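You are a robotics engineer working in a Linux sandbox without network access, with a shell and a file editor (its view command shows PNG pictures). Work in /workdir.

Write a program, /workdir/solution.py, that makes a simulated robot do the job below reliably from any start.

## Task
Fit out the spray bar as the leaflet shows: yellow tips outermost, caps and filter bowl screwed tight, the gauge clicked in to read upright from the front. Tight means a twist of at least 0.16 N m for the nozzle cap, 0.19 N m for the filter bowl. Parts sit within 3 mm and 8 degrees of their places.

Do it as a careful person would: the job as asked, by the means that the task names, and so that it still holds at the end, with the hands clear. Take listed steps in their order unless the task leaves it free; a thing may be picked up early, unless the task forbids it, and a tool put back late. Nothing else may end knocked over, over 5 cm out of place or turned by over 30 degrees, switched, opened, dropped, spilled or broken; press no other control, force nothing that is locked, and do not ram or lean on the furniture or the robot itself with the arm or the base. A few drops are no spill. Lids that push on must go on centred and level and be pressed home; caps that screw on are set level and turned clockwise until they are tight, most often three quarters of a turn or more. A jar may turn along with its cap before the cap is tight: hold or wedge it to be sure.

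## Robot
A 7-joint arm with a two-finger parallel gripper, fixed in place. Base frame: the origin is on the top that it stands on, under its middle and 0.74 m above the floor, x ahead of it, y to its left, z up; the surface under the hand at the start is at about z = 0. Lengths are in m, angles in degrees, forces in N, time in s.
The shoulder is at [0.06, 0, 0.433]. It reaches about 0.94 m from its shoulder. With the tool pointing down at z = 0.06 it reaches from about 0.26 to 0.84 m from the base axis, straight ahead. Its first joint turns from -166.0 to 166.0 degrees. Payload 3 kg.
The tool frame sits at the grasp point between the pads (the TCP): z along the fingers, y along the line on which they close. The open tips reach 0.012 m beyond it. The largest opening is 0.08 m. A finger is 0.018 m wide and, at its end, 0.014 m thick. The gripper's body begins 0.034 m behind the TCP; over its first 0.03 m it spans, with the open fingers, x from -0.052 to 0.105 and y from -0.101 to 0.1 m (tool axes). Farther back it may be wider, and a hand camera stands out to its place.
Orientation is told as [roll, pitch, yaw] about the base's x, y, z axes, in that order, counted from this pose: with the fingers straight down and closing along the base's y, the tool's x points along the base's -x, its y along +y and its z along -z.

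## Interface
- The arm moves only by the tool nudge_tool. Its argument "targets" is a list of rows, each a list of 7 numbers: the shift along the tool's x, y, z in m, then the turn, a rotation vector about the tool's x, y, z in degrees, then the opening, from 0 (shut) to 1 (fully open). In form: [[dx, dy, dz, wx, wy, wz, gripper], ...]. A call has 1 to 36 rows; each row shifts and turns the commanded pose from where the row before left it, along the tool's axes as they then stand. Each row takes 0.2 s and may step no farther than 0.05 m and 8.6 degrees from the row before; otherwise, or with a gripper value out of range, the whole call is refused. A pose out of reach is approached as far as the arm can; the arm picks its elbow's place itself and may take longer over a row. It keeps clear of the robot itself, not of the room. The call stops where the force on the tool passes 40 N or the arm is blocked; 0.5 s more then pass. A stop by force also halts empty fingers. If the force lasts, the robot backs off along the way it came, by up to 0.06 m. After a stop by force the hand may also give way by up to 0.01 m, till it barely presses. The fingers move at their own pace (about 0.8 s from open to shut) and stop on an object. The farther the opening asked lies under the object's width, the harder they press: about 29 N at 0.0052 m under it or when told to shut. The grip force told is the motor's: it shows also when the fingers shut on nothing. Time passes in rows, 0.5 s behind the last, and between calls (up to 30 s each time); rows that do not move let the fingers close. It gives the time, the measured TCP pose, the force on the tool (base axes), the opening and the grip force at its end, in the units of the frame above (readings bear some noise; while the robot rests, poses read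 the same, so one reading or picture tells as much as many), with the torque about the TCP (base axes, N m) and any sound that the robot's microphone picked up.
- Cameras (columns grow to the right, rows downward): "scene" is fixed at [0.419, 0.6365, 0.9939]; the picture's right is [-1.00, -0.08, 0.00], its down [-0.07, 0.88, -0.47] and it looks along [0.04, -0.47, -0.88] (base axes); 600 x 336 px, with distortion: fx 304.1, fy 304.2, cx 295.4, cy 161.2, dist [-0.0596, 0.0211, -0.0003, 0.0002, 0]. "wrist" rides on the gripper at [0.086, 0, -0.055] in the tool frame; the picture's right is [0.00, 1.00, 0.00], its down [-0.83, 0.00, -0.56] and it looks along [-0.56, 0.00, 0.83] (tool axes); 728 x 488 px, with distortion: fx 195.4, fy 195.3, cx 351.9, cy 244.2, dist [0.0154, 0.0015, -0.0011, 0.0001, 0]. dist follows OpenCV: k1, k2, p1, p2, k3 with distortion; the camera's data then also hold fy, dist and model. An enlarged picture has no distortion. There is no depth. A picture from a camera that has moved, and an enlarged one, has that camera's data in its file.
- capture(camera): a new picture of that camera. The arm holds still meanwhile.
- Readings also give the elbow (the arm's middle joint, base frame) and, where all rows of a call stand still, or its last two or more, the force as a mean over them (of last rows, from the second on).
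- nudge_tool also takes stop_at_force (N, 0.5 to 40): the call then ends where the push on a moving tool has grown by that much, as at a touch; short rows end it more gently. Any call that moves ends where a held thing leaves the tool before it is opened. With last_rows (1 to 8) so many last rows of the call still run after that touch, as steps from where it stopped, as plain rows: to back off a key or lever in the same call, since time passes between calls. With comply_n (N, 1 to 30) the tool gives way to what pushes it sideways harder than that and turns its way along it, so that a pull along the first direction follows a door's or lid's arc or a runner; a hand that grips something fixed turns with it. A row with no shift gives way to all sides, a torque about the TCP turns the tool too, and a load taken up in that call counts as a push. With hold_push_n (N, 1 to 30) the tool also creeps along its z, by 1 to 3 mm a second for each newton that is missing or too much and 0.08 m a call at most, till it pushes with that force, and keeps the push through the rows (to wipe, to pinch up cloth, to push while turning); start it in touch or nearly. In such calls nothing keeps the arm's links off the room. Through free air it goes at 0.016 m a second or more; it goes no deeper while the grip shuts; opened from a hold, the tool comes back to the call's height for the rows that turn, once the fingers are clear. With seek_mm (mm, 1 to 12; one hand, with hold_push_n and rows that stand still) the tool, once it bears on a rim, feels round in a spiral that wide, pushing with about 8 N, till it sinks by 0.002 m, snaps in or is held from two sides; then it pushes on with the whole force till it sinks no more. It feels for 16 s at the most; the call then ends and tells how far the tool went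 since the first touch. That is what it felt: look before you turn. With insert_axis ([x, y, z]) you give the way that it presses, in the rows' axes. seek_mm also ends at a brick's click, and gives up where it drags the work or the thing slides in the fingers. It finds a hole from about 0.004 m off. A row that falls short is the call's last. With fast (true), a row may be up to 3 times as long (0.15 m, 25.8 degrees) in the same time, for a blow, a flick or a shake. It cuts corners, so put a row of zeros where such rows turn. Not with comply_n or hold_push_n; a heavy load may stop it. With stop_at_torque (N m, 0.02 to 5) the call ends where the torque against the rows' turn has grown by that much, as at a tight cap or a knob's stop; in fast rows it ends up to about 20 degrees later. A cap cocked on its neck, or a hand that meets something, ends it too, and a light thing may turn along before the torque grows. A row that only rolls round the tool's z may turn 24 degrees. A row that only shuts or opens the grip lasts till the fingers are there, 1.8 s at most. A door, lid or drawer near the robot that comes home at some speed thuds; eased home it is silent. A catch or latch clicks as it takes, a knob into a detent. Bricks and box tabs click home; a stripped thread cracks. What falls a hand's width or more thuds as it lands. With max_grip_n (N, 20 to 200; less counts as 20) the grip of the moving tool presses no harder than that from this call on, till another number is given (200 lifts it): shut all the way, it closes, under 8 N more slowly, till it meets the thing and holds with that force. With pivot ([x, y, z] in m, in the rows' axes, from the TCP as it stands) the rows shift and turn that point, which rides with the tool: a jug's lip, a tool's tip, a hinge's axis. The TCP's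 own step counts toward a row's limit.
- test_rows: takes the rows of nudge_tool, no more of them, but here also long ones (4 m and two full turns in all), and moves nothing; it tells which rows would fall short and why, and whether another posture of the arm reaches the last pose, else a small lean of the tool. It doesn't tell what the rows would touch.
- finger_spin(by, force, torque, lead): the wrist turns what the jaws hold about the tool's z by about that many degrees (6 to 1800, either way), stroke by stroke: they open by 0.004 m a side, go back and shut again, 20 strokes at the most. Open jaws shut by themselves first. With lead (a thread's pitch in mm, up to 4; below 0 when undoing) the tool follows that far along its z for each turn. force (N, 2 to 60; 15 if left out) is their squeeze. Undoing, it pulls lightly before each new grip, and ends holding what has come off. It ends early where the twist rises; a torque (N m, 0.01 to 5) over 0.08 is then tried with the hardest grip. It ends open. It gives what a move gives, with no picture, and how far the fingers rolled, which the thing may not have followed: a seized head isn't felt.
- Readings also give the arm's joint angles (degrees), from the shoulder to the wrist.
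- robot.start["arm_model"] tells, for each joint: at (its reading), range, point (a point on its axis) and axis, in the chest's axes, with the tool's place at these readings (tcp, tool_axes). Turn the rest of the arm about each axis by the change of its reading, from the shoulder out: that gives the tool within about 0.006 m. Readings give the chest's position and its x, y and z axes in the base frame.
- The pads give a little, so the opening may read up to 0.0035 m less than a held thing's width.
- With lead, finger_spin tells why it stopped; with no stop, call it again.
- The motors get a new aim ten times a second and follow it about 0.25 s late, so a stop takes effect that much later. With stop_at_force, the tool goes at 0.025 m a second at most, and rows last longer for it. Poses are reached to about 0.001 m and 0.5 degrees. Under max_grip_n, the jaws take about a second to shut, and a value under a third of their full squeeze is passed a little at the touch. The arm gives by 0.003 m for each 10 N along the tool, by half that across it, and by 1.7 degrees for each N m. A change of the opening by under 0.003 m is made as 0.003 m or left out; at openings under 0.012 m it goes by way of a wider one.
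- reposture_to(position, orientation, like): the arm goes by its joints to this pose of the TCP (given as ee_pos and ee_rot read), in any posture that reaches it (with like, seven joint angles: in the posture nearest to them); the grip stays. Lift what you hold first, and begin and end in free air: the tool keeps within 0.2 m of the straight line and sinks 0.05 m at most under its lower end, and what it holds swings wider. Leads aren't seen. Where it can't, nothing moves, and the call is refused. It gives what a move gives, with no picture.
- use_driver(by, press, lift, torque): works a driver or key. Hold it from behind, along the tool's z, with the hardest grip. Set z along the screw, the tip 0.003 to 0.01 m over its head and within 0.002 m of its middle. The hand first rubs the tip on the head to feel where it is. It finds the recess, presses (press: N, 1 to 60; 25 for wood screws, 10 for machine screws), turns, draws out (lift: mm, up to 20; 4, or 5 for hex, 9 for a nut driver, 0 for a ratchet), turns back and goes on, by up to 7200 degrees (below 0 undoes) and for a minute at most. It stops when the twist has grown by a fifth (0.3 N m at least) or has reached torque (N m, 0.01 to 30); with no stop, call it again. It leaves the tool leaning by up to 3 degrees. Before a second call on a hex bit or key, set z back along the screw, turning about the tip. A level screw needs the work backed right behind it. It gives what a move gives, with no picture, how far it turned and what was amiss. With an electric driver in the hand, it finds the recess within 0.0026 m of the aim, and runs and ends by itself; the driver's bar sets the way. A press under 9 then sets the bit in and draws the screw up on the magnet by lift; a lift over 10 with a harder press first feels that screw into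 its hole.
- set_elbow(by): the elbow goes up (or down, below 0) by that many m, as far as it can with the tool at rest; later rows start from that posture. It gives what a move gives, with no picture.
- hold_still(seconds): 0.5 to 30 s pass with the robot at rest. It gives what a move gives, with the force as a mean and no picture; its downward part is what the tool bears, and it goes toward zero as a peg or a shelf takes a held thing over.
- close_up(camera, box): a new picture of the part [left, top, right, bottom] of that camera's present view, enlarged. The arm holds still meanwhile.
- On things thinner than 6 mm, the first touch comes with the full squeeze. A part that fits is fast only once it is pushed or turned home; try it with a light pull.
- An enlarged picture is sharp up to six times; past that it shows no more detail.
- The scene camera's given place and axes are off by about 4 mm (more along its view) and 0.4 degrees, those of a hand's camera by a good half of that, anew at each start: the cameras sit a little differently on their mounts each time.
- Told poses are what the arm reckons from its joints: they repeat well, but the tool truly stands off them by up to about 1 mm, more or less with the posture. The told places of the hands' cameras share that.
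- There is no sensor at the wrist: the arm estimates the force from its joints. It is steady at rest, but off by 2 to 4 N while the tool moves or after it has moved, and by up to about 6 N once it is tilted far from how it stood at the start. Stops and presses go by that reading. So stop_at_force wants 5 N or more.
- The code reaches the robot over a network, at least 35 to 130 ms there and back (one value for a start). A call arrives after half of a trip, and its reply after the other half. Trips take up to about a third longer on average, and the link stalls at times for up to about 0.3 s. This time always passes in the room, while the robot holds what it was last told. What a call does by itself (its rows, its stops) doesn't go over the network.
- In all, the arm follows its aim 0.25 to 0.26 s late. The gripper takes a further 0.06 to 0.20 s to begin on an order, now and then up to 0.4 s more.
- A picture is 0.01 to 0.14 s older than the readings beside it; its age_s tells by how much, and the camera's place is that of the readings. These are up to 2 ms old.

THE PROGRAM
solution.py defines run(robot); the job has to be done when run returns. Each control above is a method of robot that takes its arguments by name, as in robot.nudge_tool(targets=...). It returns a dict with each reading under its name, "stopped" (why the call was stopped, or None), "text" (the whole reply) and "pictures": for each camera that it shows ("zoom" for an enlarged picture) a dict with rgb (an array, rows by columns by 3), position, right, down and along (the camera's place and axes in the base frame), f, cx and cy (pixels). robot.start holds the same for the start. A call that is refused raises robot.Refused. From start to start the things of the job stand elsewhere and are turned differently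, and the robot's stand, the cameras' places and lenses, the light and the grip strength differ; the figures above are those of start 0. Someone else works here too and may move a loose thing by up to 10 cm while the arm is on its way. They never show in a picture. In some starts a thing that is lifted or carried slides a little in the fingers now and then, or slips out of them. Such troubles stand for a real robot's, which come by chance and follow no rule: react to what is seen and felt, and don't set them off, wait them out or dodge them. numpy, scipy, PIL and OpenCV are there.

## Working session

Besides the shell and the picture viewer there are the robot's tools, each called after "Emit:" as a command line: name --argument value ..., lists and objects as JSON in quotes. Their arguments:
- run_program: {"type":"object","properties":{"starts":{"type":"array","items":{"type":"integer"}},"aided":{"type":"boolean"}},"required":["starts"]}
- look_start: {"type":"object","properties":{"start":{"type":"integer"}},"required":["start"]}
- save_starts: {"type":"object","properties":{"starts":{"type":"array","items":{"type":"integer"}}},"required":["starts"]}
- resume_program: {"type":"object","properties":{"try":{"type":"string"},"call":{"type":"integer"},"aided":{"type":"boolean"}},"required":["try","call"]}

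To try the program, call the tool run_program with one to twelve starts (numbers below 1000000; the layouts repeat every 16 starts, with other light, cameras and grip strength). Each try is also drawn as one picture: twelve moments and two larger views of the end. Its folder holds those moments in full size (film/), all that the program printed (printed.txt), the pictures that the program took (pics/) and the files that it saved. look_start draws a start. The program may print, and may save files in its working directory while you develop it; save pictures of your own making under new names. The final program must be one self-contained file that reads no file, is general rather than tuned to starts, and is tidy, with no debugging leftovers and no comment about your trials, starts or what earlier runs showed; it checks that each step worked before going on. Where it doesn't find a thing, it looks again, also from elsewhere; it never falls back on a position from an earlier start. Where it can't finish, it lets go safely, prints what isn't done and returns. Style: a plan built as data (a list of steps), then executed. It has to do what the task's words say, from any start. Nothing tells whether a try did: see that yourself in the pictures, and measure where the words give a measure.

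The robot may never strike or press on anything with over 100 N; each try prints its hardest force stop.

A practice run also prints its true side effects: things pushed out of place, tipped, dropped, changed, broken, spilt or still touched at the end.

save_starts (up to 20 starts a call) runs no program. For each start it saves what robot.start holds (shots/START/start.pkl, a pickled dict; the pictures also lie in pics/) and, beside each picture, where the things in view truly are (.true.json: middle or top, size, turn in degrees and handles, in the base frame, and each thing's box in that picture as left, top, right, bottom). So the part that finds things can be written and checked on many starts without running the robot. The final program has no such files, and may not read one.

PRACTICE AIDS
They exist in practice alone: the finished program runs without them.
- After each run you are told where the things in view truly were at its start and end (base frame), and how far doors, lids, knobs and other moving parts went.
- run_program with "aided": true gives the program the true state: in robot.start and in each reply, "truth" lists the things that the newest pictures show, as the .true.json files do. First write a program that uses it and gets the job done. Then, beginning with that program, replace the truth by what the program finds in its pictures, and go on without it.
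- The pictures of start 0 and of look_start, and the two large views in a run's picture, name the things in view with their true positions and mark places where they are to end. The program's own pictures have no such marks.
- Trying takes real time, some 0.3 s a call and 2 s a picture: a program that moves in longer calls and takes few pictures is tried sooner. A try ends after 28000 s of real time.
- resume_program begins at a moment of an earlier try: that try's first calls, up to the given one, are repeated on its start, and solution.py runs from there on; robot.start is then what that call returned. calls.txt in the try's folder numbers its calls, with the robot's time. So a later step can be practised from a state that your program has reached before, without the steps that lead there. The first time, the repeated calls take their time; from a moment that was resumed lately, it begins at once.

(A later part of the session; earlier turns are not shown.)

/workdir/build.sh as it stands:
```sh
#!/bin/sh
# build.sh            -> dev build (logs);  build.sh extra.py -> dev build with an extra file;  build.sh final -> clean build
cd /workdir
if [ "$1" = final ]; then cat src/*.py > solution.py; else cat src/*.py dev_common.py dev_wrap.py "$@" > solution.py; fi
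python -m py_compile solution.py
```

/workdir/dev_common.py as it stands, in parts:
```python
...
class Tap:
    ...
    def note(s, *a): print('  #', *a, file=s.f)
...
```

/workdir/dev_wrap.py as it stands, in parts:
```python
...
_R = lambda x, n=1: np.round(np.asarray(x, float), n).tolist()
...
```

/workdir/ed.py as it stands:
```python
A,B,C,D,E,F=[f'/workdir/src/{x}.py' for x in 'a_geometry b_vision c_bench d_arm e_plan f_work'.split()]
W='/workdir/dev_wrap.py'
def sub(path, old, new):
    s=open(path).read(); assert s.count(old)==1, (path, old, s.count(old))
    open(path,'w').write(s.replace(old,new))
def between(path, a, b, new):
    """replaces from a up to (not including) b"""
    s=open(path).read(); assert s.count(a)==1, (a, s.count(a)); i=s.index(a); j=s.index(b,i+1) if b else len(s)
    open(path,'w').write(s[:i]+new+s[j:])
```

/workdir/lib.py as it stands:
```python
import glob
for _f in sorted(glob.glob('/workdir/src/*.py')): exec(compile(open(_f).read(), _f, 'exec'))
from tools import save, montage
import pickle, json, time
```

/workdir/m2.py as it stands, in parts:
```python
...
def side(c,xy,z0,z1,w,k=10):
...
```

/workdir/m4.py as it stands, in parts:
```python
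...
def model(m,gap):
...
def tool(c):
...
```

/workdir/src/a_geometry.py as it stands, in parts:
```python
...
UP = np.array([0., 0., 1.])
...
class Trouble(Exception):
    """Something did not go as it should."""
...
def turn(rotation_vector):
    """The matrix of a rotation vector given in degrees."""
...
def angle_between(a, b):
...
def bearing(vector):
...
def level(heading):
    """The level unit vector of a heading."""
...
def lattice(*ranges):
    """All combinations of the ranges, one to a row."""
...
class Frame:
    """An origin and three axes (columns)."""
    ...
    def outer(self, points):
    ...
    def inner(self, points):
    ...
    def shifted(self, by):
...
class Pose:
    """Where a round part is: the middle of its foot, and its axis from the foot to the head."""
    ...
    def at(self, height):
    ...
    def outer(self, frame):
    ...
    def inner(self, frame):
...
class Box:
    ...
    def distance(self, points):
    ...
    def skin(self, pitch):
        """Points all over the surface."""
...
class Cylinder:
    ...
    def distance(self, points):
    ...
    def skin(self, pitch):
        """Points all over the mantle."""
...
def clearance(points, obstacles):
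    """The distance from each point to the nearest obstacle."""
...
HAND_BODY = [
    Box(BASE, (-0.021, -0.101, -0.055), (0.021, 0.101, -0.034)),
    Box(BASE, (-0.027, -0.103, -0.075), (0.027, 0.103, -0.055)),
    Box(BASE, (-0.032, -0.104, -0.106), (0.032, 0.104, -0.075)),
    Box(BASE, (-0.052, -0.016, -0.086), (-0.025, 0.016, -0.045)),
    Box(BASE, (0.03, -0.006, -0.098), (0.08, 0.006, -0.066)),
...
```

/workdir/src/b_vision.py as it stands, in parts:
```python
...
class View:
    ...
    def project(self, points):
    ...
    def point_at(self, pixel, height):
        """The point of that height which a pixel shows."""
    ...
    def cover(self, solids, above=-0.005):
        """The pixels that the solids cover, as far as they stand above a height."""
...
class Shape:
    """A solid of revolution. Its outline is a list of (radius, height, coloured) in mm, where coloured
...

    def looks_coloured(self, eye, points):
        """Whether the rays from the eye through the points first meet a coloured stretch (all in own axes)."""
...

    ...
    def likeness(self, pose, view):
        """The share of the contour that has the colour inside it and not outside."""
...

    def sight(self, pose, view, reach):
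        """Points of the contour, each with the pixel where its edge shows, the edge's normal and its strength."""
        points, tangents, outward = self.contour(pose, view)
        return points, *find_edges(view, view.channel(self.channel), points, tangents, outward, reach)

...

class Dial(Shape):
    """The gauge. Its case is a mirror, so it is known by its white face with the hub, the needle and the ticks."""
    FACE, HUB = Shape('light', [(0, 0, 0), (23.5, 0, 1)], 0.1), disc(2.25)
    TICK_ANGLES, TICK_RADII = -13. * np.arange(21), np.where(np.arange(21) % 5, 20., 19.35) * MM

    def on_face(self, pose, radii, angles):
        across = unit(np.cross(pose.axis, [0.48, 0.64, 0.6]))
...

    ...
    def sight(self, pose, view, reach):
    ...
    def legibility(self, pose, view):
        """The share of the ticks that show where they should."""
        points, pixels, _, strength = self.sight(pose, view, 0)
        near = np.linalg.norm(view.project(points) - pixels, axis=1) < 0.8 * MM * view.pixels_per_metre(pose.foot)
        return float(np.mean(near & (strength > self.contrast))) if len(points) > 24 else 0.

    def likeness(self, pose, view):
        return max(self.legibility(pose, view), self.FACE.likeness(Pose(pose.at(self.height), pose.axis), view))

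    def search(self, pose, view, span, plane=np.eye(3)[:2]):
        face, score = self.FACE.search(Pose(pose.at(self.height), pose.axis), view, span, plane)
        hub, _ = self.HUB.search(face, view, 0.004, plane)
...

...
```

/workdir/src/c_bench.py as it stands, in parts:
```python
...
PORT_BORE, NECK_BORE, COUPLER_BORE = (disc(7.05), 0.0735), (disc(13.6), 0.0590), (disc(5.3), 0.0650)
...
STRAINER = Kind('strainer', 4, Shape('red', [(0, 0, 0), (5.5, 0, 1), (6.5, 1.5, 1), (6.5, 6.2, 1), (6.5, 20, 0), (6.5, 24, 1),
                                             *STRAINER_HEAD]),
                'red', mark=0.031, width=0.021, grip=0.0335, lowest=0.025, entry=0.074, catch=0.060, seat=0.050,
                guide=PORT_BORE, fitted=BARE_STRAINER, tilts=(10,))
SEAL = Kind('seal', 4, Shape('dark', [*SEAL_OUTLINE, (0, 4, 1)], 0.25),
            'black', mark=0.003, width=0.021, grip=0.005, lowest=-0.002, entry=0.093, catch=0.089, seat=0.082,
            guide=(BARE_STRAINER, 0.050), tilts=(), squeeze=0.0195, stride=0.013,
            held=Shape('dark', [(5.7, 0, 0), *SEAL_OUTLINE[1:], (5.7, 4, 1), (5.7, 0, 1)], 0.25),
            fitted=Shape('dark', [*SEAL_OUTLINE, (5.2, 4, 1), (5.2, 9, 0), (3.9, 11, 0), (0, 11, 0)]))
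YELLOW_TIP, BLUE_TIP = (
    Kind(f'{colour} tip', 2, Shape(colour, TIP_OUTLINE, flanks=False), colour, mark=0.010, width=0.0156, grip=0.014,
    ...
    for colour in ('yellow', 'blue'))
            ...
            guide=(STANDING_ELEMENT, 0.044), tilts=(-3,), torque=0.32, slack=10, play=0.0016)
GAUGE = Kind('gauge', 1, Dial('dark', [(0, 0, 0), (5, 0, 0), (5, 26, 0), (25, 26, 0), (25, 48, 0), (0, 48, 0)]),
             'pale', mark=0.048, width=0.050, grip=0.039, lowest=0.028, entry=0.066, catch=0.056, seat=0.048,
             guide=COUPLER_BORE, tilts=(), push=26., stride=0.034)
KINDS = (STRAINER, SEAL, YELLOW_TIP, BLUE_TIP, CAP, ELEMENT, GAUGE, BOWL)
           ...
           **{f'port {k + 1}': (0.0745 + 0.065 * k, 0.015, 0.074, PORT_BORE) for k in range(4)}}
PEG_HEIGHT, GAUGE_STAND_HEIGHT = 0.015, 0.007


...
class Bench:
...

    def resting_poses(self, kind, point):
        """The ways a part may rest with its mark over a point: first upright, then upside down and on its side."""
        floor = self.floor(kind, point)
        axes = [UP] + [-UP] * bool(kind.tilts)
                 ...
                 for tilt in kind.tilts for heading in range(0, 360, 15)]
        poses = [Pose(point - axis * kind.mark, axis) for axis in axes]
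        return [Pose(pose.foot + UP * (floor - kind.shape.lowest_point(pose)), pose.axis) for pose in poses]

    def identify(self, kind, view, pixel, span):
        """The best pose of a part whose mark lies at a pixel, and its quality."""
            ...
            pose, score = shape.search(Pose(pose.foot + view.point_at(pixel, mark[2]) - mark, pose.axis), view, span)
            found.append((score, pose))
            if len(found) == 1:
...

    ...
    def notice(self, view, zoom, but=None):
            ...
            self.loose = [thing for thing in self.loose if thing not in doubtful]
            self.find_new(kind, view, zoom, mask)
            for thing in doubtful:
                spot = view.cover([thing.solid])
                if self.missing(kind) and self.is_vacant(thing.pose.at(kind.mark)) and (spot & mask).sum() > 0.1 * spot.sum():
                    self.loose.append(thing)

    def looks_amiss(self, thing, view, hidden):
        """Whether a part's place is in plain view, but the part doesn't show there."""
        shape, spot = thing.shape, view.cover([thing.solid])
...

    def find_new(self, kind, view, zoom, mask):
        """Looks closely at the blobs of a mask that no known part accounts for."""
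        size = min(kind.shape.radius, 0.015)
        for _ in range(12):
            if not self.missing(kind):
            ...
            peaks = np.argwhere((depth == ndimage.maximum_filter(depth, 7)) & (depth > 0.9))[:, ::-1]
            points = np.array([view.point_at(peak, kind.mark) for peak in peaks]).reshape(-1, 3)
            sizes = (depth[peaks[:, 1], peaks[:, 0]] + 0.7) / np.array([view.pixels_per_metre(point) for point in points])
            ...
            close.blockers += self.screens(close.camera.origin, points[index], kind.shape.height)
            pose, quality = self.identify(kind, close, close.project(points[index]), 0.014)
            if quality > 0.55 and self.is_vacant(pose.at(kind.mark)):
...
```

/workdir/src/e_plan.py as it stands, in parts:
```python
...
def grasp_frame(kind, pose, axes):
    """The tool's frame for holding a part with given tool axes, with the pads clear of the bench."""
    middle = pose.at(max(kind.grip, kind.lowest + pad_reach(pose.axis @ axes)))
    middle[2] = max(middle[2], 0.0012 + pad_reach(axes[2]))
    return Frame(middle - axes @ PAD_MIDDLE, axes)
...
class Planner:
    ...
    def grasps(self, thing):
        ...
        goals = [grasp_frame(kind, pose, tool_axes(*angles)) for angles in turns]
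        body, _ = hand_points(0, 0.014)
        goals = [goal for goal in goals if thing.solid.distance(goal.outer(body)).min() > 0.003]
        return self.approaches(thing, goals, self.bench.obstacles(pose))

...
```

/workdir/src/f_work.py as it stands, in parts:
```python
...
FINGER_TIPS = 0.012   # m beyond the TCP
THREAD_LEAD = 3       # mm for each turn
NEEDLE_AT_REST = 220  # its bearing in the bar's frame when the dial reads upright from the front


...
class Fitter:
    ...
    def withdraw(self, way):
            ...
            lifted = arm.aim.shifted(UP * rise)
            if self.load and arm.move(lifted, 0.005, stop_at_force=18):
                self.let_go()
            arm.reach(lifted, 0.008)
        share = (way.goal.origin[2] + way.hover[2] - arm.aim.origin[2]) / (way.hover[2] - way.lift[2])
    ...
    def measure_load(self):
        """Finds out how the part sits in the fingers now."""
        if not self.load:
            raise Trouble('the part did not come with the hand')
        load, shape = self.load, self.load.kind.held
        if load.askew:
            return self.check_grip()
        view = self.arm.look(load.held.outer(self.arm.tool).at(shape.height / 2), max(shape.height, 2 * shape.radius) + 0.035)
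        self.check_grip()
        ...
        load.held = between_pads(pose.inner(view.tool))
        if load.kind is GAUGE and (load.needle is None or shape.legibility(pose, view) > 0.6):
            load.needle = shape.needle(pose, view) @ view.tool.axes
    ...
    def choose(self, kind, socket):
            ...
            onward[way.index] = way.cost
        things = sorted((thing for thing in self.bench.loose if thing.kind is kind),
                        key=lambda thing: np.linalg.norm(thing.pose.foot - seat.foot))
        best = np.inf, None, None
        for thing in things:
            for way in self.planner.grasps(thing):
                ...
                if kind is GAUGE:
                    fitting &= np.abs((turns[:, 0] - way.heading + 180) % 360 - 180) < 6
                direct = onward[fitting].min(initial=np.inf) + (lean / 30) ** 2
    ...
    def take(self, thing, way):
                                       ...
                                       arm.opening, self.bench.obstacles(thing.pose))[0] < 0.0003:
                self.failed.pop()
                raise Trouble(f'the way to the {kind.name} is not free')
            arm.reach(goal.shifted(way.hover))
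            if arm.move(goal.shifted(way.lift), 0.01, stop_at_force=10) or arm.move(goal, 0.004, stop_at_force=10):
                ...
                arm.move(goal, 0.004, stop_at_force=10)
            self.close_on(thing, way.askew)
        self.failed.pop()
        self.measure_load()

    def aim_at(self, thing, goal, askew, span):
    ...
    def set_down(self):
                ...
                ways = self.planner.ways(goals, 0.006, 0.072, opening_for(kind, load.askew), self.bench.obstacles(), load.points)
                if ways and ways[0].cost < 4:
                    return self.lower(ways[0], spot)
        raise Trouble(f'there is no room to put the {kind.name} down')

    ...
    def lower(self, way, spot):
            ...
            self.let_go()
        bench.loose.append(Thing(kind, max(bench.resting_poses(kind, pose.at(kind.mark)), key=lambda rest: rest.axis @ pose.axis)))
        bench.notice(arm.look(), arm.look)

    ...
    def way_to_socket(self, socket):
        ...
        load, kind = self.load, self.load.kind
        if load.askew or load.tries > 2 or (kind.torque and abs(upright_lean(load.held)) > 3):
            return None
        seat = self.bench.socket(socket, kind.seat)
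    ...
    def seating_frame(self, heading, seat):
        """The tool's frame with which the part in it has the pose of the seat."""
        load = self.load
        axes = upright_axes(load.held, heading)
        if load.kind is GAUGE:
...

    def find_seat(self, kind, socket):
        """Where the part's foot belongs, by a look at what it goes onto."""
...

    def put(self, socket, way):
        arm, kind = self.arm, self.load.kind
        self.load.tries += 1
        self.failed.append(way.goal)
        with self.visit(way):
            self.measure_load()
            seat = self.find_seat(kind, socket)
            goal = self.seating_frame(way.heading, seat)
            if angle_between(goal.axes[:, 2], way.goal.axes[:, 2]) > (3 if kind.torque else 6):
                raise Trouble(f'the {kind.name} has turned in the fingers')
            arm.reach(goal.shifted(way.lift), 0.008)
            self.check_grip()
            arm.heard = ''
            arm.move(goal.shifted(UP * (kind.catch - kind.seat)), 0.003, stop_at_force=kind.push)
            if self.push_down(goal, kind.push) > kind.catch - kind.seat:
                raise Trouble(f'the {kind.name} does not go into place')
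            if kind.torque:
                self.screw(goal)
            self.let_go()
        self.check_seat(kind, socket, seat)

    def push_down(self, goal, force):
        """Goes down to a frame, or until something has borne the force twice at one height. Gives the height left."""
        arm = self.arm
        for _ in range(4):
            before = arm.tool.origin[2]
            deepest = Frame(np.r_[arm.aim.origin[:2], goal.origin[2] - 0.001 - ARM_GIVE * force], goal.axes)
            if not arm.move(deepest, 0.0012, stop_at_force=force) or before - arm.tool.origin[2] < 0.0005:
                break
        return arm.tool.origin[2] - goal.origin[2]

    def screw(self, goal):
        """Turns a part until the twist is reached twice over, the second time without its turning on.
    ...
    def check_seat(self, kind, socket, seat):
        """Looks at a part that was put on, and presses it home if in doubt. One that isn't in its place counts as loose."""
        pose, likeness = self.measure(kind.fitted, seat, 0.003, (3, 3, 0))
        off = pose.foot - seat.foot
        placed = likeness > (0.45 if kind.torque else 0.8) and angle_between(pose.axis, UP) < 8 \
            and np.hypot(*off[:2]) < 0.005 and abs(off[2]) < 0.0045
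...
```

View /workdir/v/a.png

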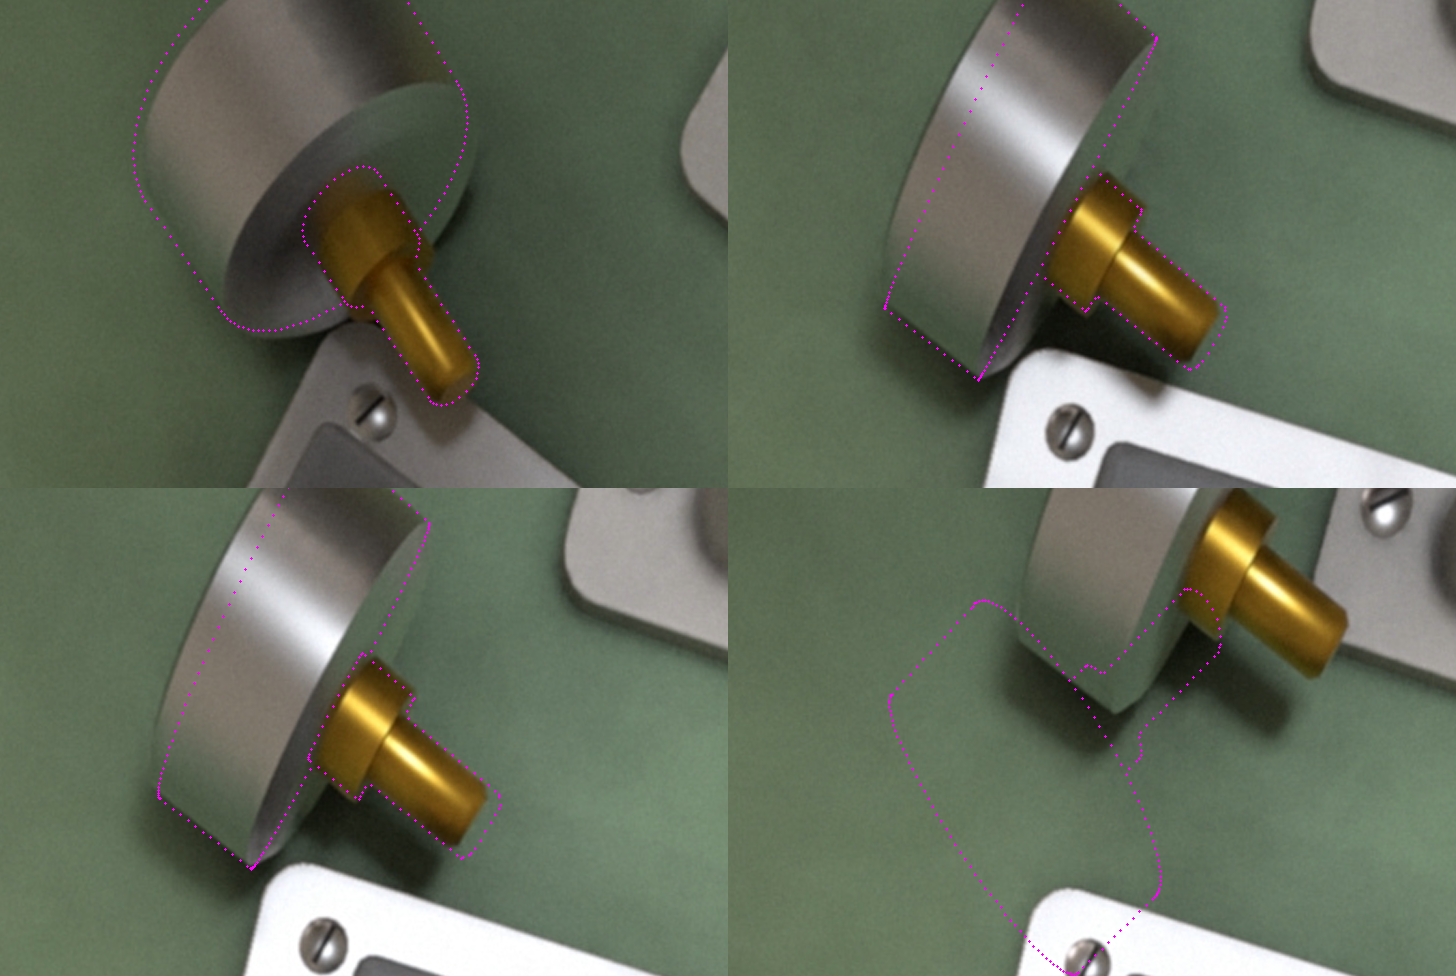

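```bash
cd /workdir && cat > t32.py <<'E'
from vw import *
V=views_of('runs/034_start2')
vs=[mkview(V[c]) for c in (542,573,601)]
for rs,rc,zc in lattice([4.7,5],[7.7,8,8.4],[26,28,30]):
    S=Shape('yellow',[(0,0,0),(rs-1,0,1),(rs,1,1),(rs,18,1),(rc,18,1),(rc,zc,1),(25,zc,0),(25,48,0),(0,48,0)]); o=[]
    for v in vs:
        a=level(-108); p=Pose(np.array([.250,.069,.025])-a*.024,a)
        p,s=S.search(p,v,0.008); p,q=S.fit(p,v,(.004,.004,.001),(3,3,10))
        o.append((q,S.likeness(p,v),np.degrees(p.axis[2]),bearing(p.axis)))
    print(rs,rc,zc,np.round(np.array(o).T,2).tolist())
E
python t32.py
```

```text
4.7 7.7 26.0 [[0.87, 0.92, 0.87], [1.0, 1.0, 1.0], [-2.25, -0.06, 0.55], [-110.41, -109.85, -109.19]]
4.7 7.7 28.0 [[0.73, 0.94, 0.8], [1.0, 1.0, 0.91], [-0.95, 9.18, 7.07], [-110.22, -106.68, -106.33]]
4.7 7.7 30.0 [[0.77, 0.68, 0.68], [0.95, 0.7, 0.73], [-2.71, 3.62, 1.51], [-110.78, -108.68, -108.87]]
4.7 8.0 26.0 [[0.92, 0.89, 0.88], [1.0, 0.99, 1.0], [-1.7, 0.49, 0.99], [-110.46, -109.82, -108.81]]
4.7 8.0 28.0 [[0.75, 0.83, 0.79], [1.0, 0.91, 0.91], [-1.02, 6.57, 7.2], [-110.34, -107.59, -106.53]]
4.7 8.0 30.0 [[0.79, 0.72, 0.7], [0.94, 0.73, 0.73], [-2.31, 4.12, 1.57], [-110.44, -108.48, -108.64]]
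4.7 8.4 26.0 [[0.91, 0.81, 0.84], [1.0, 1.0, 1.0], [-1.08, 0.66, 1.16], [-110.2, -109.48, -108.48]]
4.7 8.4 28.0 [[0.73, 0.8, 0.83], [0.91, 0.86, 0.85], [-0.79, 5.97, 6.57], [-110.16, -107.58, -106.5]]
4.7 8.4 30.0 [[0.76, 0.65, 0.63], [0.86, 0.72, 0.72], [-1.2, 4.07, 4.17], [-110.08, -108.11, -107.43]]
5.0 7.7 26.0 [[0.7, 0.9, 0.83], [1.0, 1.0, 1.0], [-2.88, -0.73, -0.12], [-109.94, -110.07, -109.76]]
5.0 7.7 28.0 [[0.68, 0.8, 0.78], [0.97, 0.92, 0.91], [-1.73, 6.27, 6.99], [-109.71, -106.84, -105.9]]
5.0 7.7 30.0 [[0.7, 0.65, 0.65], [0.95, 0.72, 0.72], [-3.55, 0.91, 1.46], [-110.61, -109.11, -109.21]]
5.0 8.0 26.0 [[0.86, 0.9, 0.86], [1.0, 0.99, 1.0], [-2.12, -0.16, 0.48], [-110.32, -109.79, -109.22]]
5.0 8.0 28.0 [[0.78, 0.85, 0.82], [0.99, 0.92, 0.91], [-0.86, 6.22, 7.28], [-110.1, -107.25, -106.29]]
5.0 8.0 30.0 [[0.73, 0.68, 0.68], [0.94, 0.7, 0.73], [-2.53, 1.52, 1.47], [-110.38, -109.08, -108.87]]
5.0 8.4 26.0 [[0.88, 0.88, 0.88], [1.0, 1.0, 1.0], [-1.62, -0.02, 0.49], [-110.31, -109.97, -109.02]]
5.0 8.4 28.0 [[0.82, 0.83, 0.79], [0.95, 0.88, 0.87], [-0.69, 5.83, 6.37], [-110.27, -107.82, -106.68]]
5.0 8.4 30.0 [[0.75, 0.68, 0.69], [0.88, 0.72, 0.72], [-1.56, 1.67, 1.91], [-110.25, -109.21, -108.51]]
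```

```bash
cd /workdir && grep -h "needle" runs/03*/log.txt runs/02[3-9]*/log.txt | cut -c1-170 | sed -e 's/  # measure_load //' | head -50
```

```text
like 1.00 d[0.3, 0.3, -0.0] P[-13.5, -0.0, 40.2]ax[0.342, 0.0, -0.94] lean -20.0 tilt 0.2 TRUE gauge d[-0.0, -0.4, -0.2] tilt 0 yaw 180.0 needle -140.1
like 1.00 d[0.2, 0.3, -0.2] P[-13.5, -0.0, 40.2]ax[0.342, 0.0, -0.94] lean -20.0 tilt 0.1 TRUE gauge d[0.4, 0.1, -1.1] tilt 0 yaw 180.0 needle -140.1
like 1.00 d[0.3, 0.3, -0.3] P[-7.1, -0.0, 42.6]ax[0.174, -0.0, -0.985] lean -10.0 tilt 0.0 TRUE none needle 220.1
like 1.00 d[0.3, 0.0, -0.1] P[-7.1, -0.0, 42.6]ax[0.174, -0.0, -0.985] lean -10.0 tilt 0.2 TRUE none needle 219.8
like 1.00 d[-0.1, 0.3, -0.1] P[-6.3, -0.0, 42.3]ax[0.172, -0.0, -0.985] lean -9.9 tilt 0.0 TRUE gauge d[-0.9, 0.1, -0.5] tilt 0 yaw -135.0 needle 220.1
like 1.00 d[-0.3, 0.0, -0.3] P[-6.3, -0.0, 42.3]ax[0.172, -0.0, -0.985] lean -9.9 tilt 0.2 TRUE gauge d[0.5, 0.8, -1.1] tilt 0 yaw -135.0 needle 219.9
like 0.95 d[-0.2, -0.2, -0.5] P[-20.1, 0.0, 38.1]ax[0.498, 0.0, -0.867] lean -29.9 tilt 0.1 TRUE gauge d[-0.6, -0.2, -0.7] tilt 0 yaw -90.0 needle 220.1
like 1.00 d[-0.5, -0.3, -0.4] P[-20.1, 0.0, 38.1]ax[0.498, 0.0, -0.867] lean -29.9 tilt 0.3 TRUE gauge d[-1.3, 0.1, -0.9] tilt 0 yaw -90.0 needle 219.8
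like 1.00 d[-0.3, -0.1, -0.0] P[-25.9, 0.0, 34.3]ax[0.64, 0.0, -0.768] lean -39.8 tilt 0.0 TRUE gauge d[-0.5, -0.3, 0.5] tilt 0 yaw -90.0 needle 219.8
like 0.62 d[-0.9, -0.2, -0.2] P[-25.9, 0.0, 34.3]ax[0.64, 0.0, -0.768] lean -39.8 tilt 0.0 TRUE gauge d[-0.1, -0.5, -0.2] tilt 1 yaw -25.0 needle -75.9
like 0.91 d[-0.6, -0.2, -0.5] P[-6.3, -0.0, 41.5]ax[0.174, -0.0, -0.985] lean -10.0 tilt 0.1 TRUE none needle 229.5
like 0.62 d[-0.6, 0.0, -0.3] P[-6.3, -0.0, 41.5]ax[0.174, 0.0, -0.985] lean -10.0 tilt 0.4 TRUE none needle 220.0
like 1.00 d[0.1, -0.2, 0.1] P[0.1, -0.0, 42.8]ax[-0.002, -0.0, -1.0] lean 0.1 tilt 0.2 TRUE none needle 219.7
like 1.00 d[0.1, -0.1, 0.1] P[0.1, -0.0, 42.8]ax[-0.002, -0.0, -1.0] lean 0.1 tilt 0.3 TRUE none needle 219.7
like 1.00 d[-0.4, 0.5, 0.1] P[-7.1, 0.0, 41.7]ax[0.175, 0.0, -0.985] lean -10.1 tilt 0.1 TRUE gauge d[-0.9, -0.6, -0.3] tilt 0 yaw -135.0 needle 219.7
like 1.00 d[-0.6, 0.4, -0.2] P[-7.1, 0.0, 41.7]ax[0.175, -0.0, -0.985] lean -10.1 tilt 0.2 TRUE gauge d[-0.3, -0.6, -0.0] tilt 0 yaw -138.0 needle 216.2
like 1.00 d[-0.7, 0.1, 0.2] P[-13.1, 0.0, 40.7]ax[0.34, -0.0, -0.94] lean -19.9 tilt 0.1 TRUE none needle 219.3
like 1.00 d[-0.4, -0.3, -0.1] P[-13.1, 0.0, 40.7]ax[0.34, -0.0, -0.94] lean -19.9 tilt 0.1 TRUE none needle 220.0
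like 1.00 d[-0.2, -0.3, 0.3] P[-13.0, -0.0, 39.3]ax[0.341, 0.0, -0.94] lean -20.0 tilt 0.1 TRUE none needle 220.1
like 1.00 d[-0.2, 0.1, 0.1] P[-13.0, -0.0, 39.3]ax[0.341, 0.0, -0.94] lean -20.0 tilt 0.1 TRUE none needle 220.1
like 1.00 d[-0.1, 0.2, -0.2] P[-13.5, 0.0, 40.3]ax[0.342, -0.0, -0.94] lean -20.0 tilt 0.0 TRUE none needle 219.9
like 1.00 d[-0.0, 0.2, -0.4] P[-13.5, 0.0, 40.3]ax[0.342, -0.0, -0.94] lean -20.0 tilt 0.1 TRUE none needle 219.9
like 0.95 d[-0.6, 0.4, -0.3] P[-25.9, -0.0, 35.0]ax[0.645, -0.0, -0.764] lean -40.2 tilt 0.1 TRUE gauge d[-0.4, 1.6, 0.1] tilt 0 yaw -135.0 needle 220.3
like 0.95 d[-0.6, 0.1, 0.0] P[-25.9, -0.0, 35.0]ax[0.645, -0.0, -0.764] lean -40.2 tilt 0.2 TRUE gauge d[-0.8, 1.3, -0.5] tilt 1 yaw -135.0 needle 220.0
like 1.00 d[0.2, -0.3, 0.2] P[-13.4, 0.0, 39.7]ax[0.34, 0.0, -0.94] lean -19.9 tilt 0.1 TRUE gauge d[0.1, -0.6, -0.7] tilt 0 yaw 180.0 needle -140.0
like 1.00 d[0.0, -0.2, 0.2] P[-13.4, 0.0, 39.7]ax[0.34, 0.0, -0.94] lean -19.9 tilt 0.2 TRUE gauge d[-0.1, -0.1, 0.1] tilt 0 yaw -180.0 needle -139.8
```

```bash
cd /workdir && cat > /tmp/e1.py <<'E'
from ed import *
# ---- gauge by its stem
between(B,'class Dial(Shape):','    FACE, HUB','''class Dial(Shape):
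    """The gauge. Its case is a mirror, so it is known by its white face with the hub, the needle and the ticks
    or, where that is turned away, by its brass stem."""
''')
sub(B,'''    def on_face(self''','''    def shows_face(self, pose, view):
        return angle_between(pose.axis, view.camera.origin - pose.at(self.height)) < 68

    def on_face(self''')
sub(B,'''    def sight(self, pose, view, reach):
        zero,''','''    def sight(self, pose, view, reach):
        if not self.shows_face(pose, view):
            return super().sight(pose, view, reach)
        zero,''')
sub(B,'''        points, pixels, _, strength = self.sight(pose, view, 0)
''','''        if not self.shows_face(pose, view):
            return 0.
        points, pixels, _, strength = self.sight(pose, view, 0)
''')
sub(B,'''        return max(self.legibility(pose, view), self.FACE''','''        if not self.shows_face(pose, view):
            return super().likeness(pose, view)
        return max(self.legibility(pose, view), self.FACE''')
sub(B,'''        face, score = self.FACE.search(''','''        if not self.shows_face(pose, view):
            return super().search(pose, view, span, plane)
        face, score = self.FACE.search(''')
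sub(B,'''    def looks_coloured(''','''    def rims(self, pose):
        """Points round all corners of the outline."""
        return np.vstack([Cylinder(Pose(pose.at(z), pose.axis), r, 0).skin(1) for r, z in zip(self.r, self.z)])

    def looks_coloured(''')
sub(C,'''Dial('dark', [(0, 0, 0), (5, 0, 0), (5, 26, 0), (25, 26, 0), (25, 48, 0), (0, 48, 0)]),''',
'''Dial('yellow', [(0, 0, 0), (3.8, 0, 1), (4.8, 1, 1), (4.8, 18, 1), (8, 18, 1), (8, 26, 1), (25, 26, 0),
                                         (25, 48, 0), (0, 48, 0)]),''')
sub(C,"guide=COUPLER_BORE, tilts=(), push","guide=COUPLER_BORE, tilts=(0, 38), push")
sub(C,"PEG_HEIGHT, GAUGE_STAND_HEIGHT = 0.015, 0.007","PEG_HEIGHT, GAUGE_STAND_HEIGHT = 0.015, 0.007\nSTEM_MARK, STEM_RADIUS = 0.018, 0.008")
between(C,'    def resting_poses(','        floor = self.floor','''    def resting_poses(self, kind, point, mark):
        """The ways a part may rest with its mark over a point: first upright, then upside down and on its side."""
''')
sub(C,"poses = [Pose(point - axis * kind.mark, axis) for axis in axes]","poses = [Pose(point - axis * mark, axis) for axis in axes]")
between(C,'    def identify(','            found.append','''    def identify(self, kind, view, pixel, mark):
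        """The best pose of a part whose mark lies at a pixel, and its quality."""
        shape, found = kind.shape, []
        for pose in self.resting_poses(kind, view.point_at(pixel, mark + PEG_HEIGHT * (kind is SEAL)), mark):
            shift = view.point_at(pixel, pose.at(mark)[2]) - pose.at(mark)
            pose, score = shape.search(Pose(pose.foot + shift, pose.axis), view, 0.014)
''')
sub(C,"            self.find_new(kind, view, zoom, mask)\n","            self.find_new(kind, view, zoom, mask, kind.mark, min(kind.shape.radius, 0.015))\n")
sub(C,'''                    self.loose.append(thing)

''','''                    self.loose.append(thing)
        self.find_new(GAUGE, view, zoom, masks['yellow'] & ~screens & ~view.cover(bar[2:]), STEM_MARK, STEM_RADIUS)

''')
sub(C,'''    def find_new(self, kind, view, zoom, mask):
        """Looks closely at the blobs of a mask that no known part accounts for."""
        size = min(kind.shape.radius, 0.015)
''','''    def find_new(self, kind, view, zoom, mask, mark, size):
        """Looks closely at the blobs of about that size which no known part accounts for."""
''')
sub(C,"view.point_at(peak, kind.mark) for peak","view.point_at(peak, mark) for peak")
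sub(C,"close.project(points[index]), 0.014)","close.project(points[index]), mark)")
# ---- grasps of inverted parts
sub(E,'''    middle = pose.at(max(kind.grip, kind.lowest + pad_reach(pose.axis @ axes)))
''','''    upside_down = pose.axis[2] < -0.9
    middle = pose.at(kind.waist[0] + 0.004 if upside_down else max(kind.grip, kind.lowest + pad_reach(pose.axis @ axes)))
''')
sub(E,'''        body, _ = hand_points(0, 0.014)
        goals = [goal for goal in goals if thing.solid.distance(goal.outer(body)).min() > 0.003]
''','''        rims = kind.shape.rims(pose)
        goals = [goal for goal in goals if clearance(goal.inner(rims), HAND_BODY).min() > 0.003]
''')
# ---- work
sub(F,'''        if load.kind is GAUGE and (load.needle is None or shape.legibility(pose, view) > 0.6):''','''        if load.kind is GAUGE and shape.legibility(pose, view) > (0.4 if load.needle is None else 0.6):''')
sub(F,'''fitting &= np.abs((turns[:, 0] - way.heading + 180) % 360 - 180) < 6''','''fitting &= (np.abs((turns[:, 0] - way.heading + 180) % 360 - 180) < 6) & (lean < 5)''')
sub(F,'''            self.close_on(thing, way.askew)
''','''            self.close_on(thing, way.askew)
            if kind.torque and thing.socket:
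                self.unscrew()
''')
sub(F,'''                if ways and ways[0].cost < 4:
                    return self.lower(ways[0], spot)
''','''                if ways and ways[0].cost < 4:
                    return self.lower(min(ways, key=lambda way: way.cost + abs(self.misturn(way.goal.axes)) / 45), spot)
''')
sub(F,'''        bench.loose.append(Thing(kind, max(bench.resting_poses(kind, pose.at(kind.mark)), key=lambda rest: rest.axis @ pose.axis)))
''','''        rests = bench.resting_poses(kind, pose.at(kind.mark), kind.mark)
        bench.loose.append(Thing(kind, max(rests, key=lambda rest: rest.axis @ pose.axis)))
''')
sub(F,'''        if load.askew or load.tries > 2 or (kind.torque and abs(upright_lean(load.held)) > 3):
''','''        if load.askew or load.tries > 2 or (kind.torque and abs(upright_lean(load.held)) > 3) or (kind is GAUGE and load.needle is None):
''')
between(F,'        load = self.load\n        axes = upright_axes','    def find_seat','''        axes = upright_axes(self.load.held, heading)
        axes = turn(UP * -self.misturn(axes)) @ axes
        return Frame(seat.foot - axes @ self.load.held.foot, axes)

    def misturn(self, axes):
        """With these tool axes: by how much a dial in the hand is turned from reading upright."""
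        if self.load.needle is None:
            return 0.
        return (bearing(axes @ self.load.needle) - bearing(self.bench.bar.axes[:, 0]) - NEEDLE_AT_REST + 180) % 360 - 180

''')
sub(F,'''            if kind.torque:
                self.screw(goal)
            self.let_go()
        self.check_seat(kind, socket, seat)
''','''            fast = not kind.torque or self.screw()
            self.let_go()
        self.check_seat(kind, socket, seat, fast)
''')
between(F,'    def screw(self, goal):','        pose, likeness = self.measure(kind.fitted','''    def screw(self):
        """Turns a part until the twist is reached and it turns no farther. Tells whether it has run down its thread."""
        arm, turned = self.arm, 0
        while turned < 3 * THREAD_LENGTH:
            stopped = arm.call('finger_spin', by=1440, force=15 if turned < THREAD_LENGTH - 300 else 30,
                               torque=self.load.kind.torque, lead=THREAD_LEAD)
            rolled = abs(arm.reply['fingers rolled'])
            turned += rolled
            if 'twist' in str(stopped) and (rolled < 10 or turned > THREAD_LENGTH + 200):
                return turned > THREAD_LENGTH / 2
            if rolled < 10:
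                break
        return False

    def unscrew(self):
        for _ in range(3):
            self.arm.call('finger_spin', by=-1800, force=30, torque=2 * self.load.kind.torque, lead=-THREAD_LEAD)
            if self.arm.gap < self.load.kind.width + 0.002:
                break
        self.arm.set_opening(self.load.kind.squeeze)

    def check_seat(self, kind, socket, seat, fast):
        """Looks at a part that was put on, and presses it home if in doubt. One that isn't in its place counts as loose."""
''')
sub(F,"placed = likeness > (0.45 if kind.torque else 0.8)","placed = fast and likeness > (0.45 if kind.torque else 0.8)")
sub(F,"THREAD_LEAD = 3       # mm for each turn\n","THREAD_LEAD = 3       # mm for each turn\nTHREAD_LENGTH = 1200  # degrees from set on to tight, about\n")
sub(F,'''            if self.load and arm.move(lifted, 0.005, stop_at_force=18):
                self.let_go()
''','''            if self.load and arm.move(lifted, 0.005, stop_at_force=18):
                self.let_go()
''')
E
python /tmp/e1.py && grep -n "socket" src/f_work.py | head -5
```

```text
79:        """Calibrates the camera on the fingers, finds the fixed things, then the sockets and the parts."""
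100:            sightings += self.sight_sockets()
103:    def sight_sockets(self):
104:        """The places of the nearby sockets."""
107:            pose = self.bench.socket(name, height)
```

```bash
cd /workdir && cat > /tmp/e2.py <<'E'
from ed import *
sub(F,'''        if not self.load:
            raise Trouble('the part did not come with the hand')
        load, shape''','''        load, shape''')
sub(F,'''        self.failed.pop()
        self.measure_load()
''','''        if not self.load:
            self.bench.loose.append(thing)
            raise Trouble(f'the {kind.name} did not come with the hand')
        self.failed.pop()
        self.measure_load()
''')
sub(F,'''        things = sorted((thing for thing in self.bench.loose if thing.kind is kind),
                        key=lambda thing: np.linalg.norm(thing.pose.foot - seat.foot))
''','''        things = sorted((thing for thing in self.bench.loose if thing.kind is kind),
                        key=lambda thing: np.linalg.norm(thing.pose.foot - seat.foot))
        things = [thing for thing in things if thing.socket] or things
''')
between(F,'    def put(self, socket, way):','    def push_down','''    def put(self, socket, way):
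        """Puts the part on and checks it. One that has left the hand over its socket is checked as well."""
        kind = self.load.kind
        seat, fast = self.bench.socket(socket, kind.seat), not kind.torque
        self.load.tries += 1
        self.failed.append(way.goal)
        self.arm.heard = ''
        try:
            with self.visit(way):
                self.measure_load()
                seat = self.find_seat(kind, socket)
                self.insert(way, seat)
                fast = fast or self.screw()
                self.let_go()
        except Trouble:
            if (self.load and self.is_holding()) or np.linalg.norm(self.arm.tool.origin - way.goal.origin - way.hover) > 0.02:
                raise
            self.load = None
        self.check_seat(kind, socket, seat, fast)

    def insert(self, way, seat):
        arm, kind = self.arm, self.load.kind
        goal = self.seating_frame(way.heading, seat)
        if angle_between(goal.axes[:, 2], way.goal.axes[:, 2]) > (3 if kind.torque else 6):
            raise Trouble(f'the {kind.name} has turned in the fingers')
        arm.reach(goal.shifted(way.lift), 0.008)
        self.check_grip()
        arm.move(goal.shifted(UP * (kind.catch - kind.seat)), 0.003, stop_at_force=kind.push)
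        if self.push_down(goal, kind.push) > kind.catch - kind.seat:
            raise Trouble(f'the {kind.name} does not go into place')

''')
E
python /tmp/e2.py
cat > x_drop.py <<'E'
PLAN[:] = [(GAUGE, 'coupler'), (ELEMENT, 'neck'), (BOWL, 'neck'), (STRAINER, 'port 1'), (SEAL, 'port 1'), (YELLOW_TIP, 'port 1'), (CAP, 'port 1')]
def _run(robot):
    f = Fitter(robot); f.survey(); arm = f.arm
    rng = np.random.default_rng(int(abs(robot.start['ee_pos'][0]) * 1e4 + f.bench.tint[0] * 1e6) % 100000)
    todo = [None]
    def drop(where):
        todo[0] = None
        robot.note('!! TROUBLE in DROPTEST', where, f.load.kind.name, _R(arm.tool.origin * 1e3))
        keep = arm.opening
        arm.set_opening(min(.08, f.load.kind.width + .008)); arm.lost_hold = True; arm.set_opening(keep)
        raise Trouble('dropped')
    travel = f.travel
    def travel2(goal, posture):
        if f.load and todo[0] == 'lift': drop('lift')
        if f.load and todo[0] == 'carry':
            route = np.vstack([arm.posture, f.planner.route(posture, f.load.points)])
            x = rng.uniform(.05, .6) * (len(route) - 1); k = int(x)
            part = np.vstack([route[1:k + 1], route[k] + (route[k + 1] - route[k]) * (x - k)])
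            for fr, q in zip(arm.model.frames(part), part): arm.swing(fr, q)
            drop('carry')
        travel(goal, posture)
    f.travel = travel2
    skip = set(); out = []
    for kind, socket in PLAN:
        if socket in skip: continue
        todo[0] = rng.choice(['lift', 'carry']) if kind in DROPS else None
        try: f.fit(kind, socket); out.append('ok')
        except Trouble as t:
            out.append(f'{kind.name}: {t}'); skip.add(socket); robot.note('!! TROUBLE in FAILED', kind.name); f.retire()
    print(out)
    f.retire()
DROPS = KINDS
E
./build.sh x_drop.py
```

```text
(no output)
```

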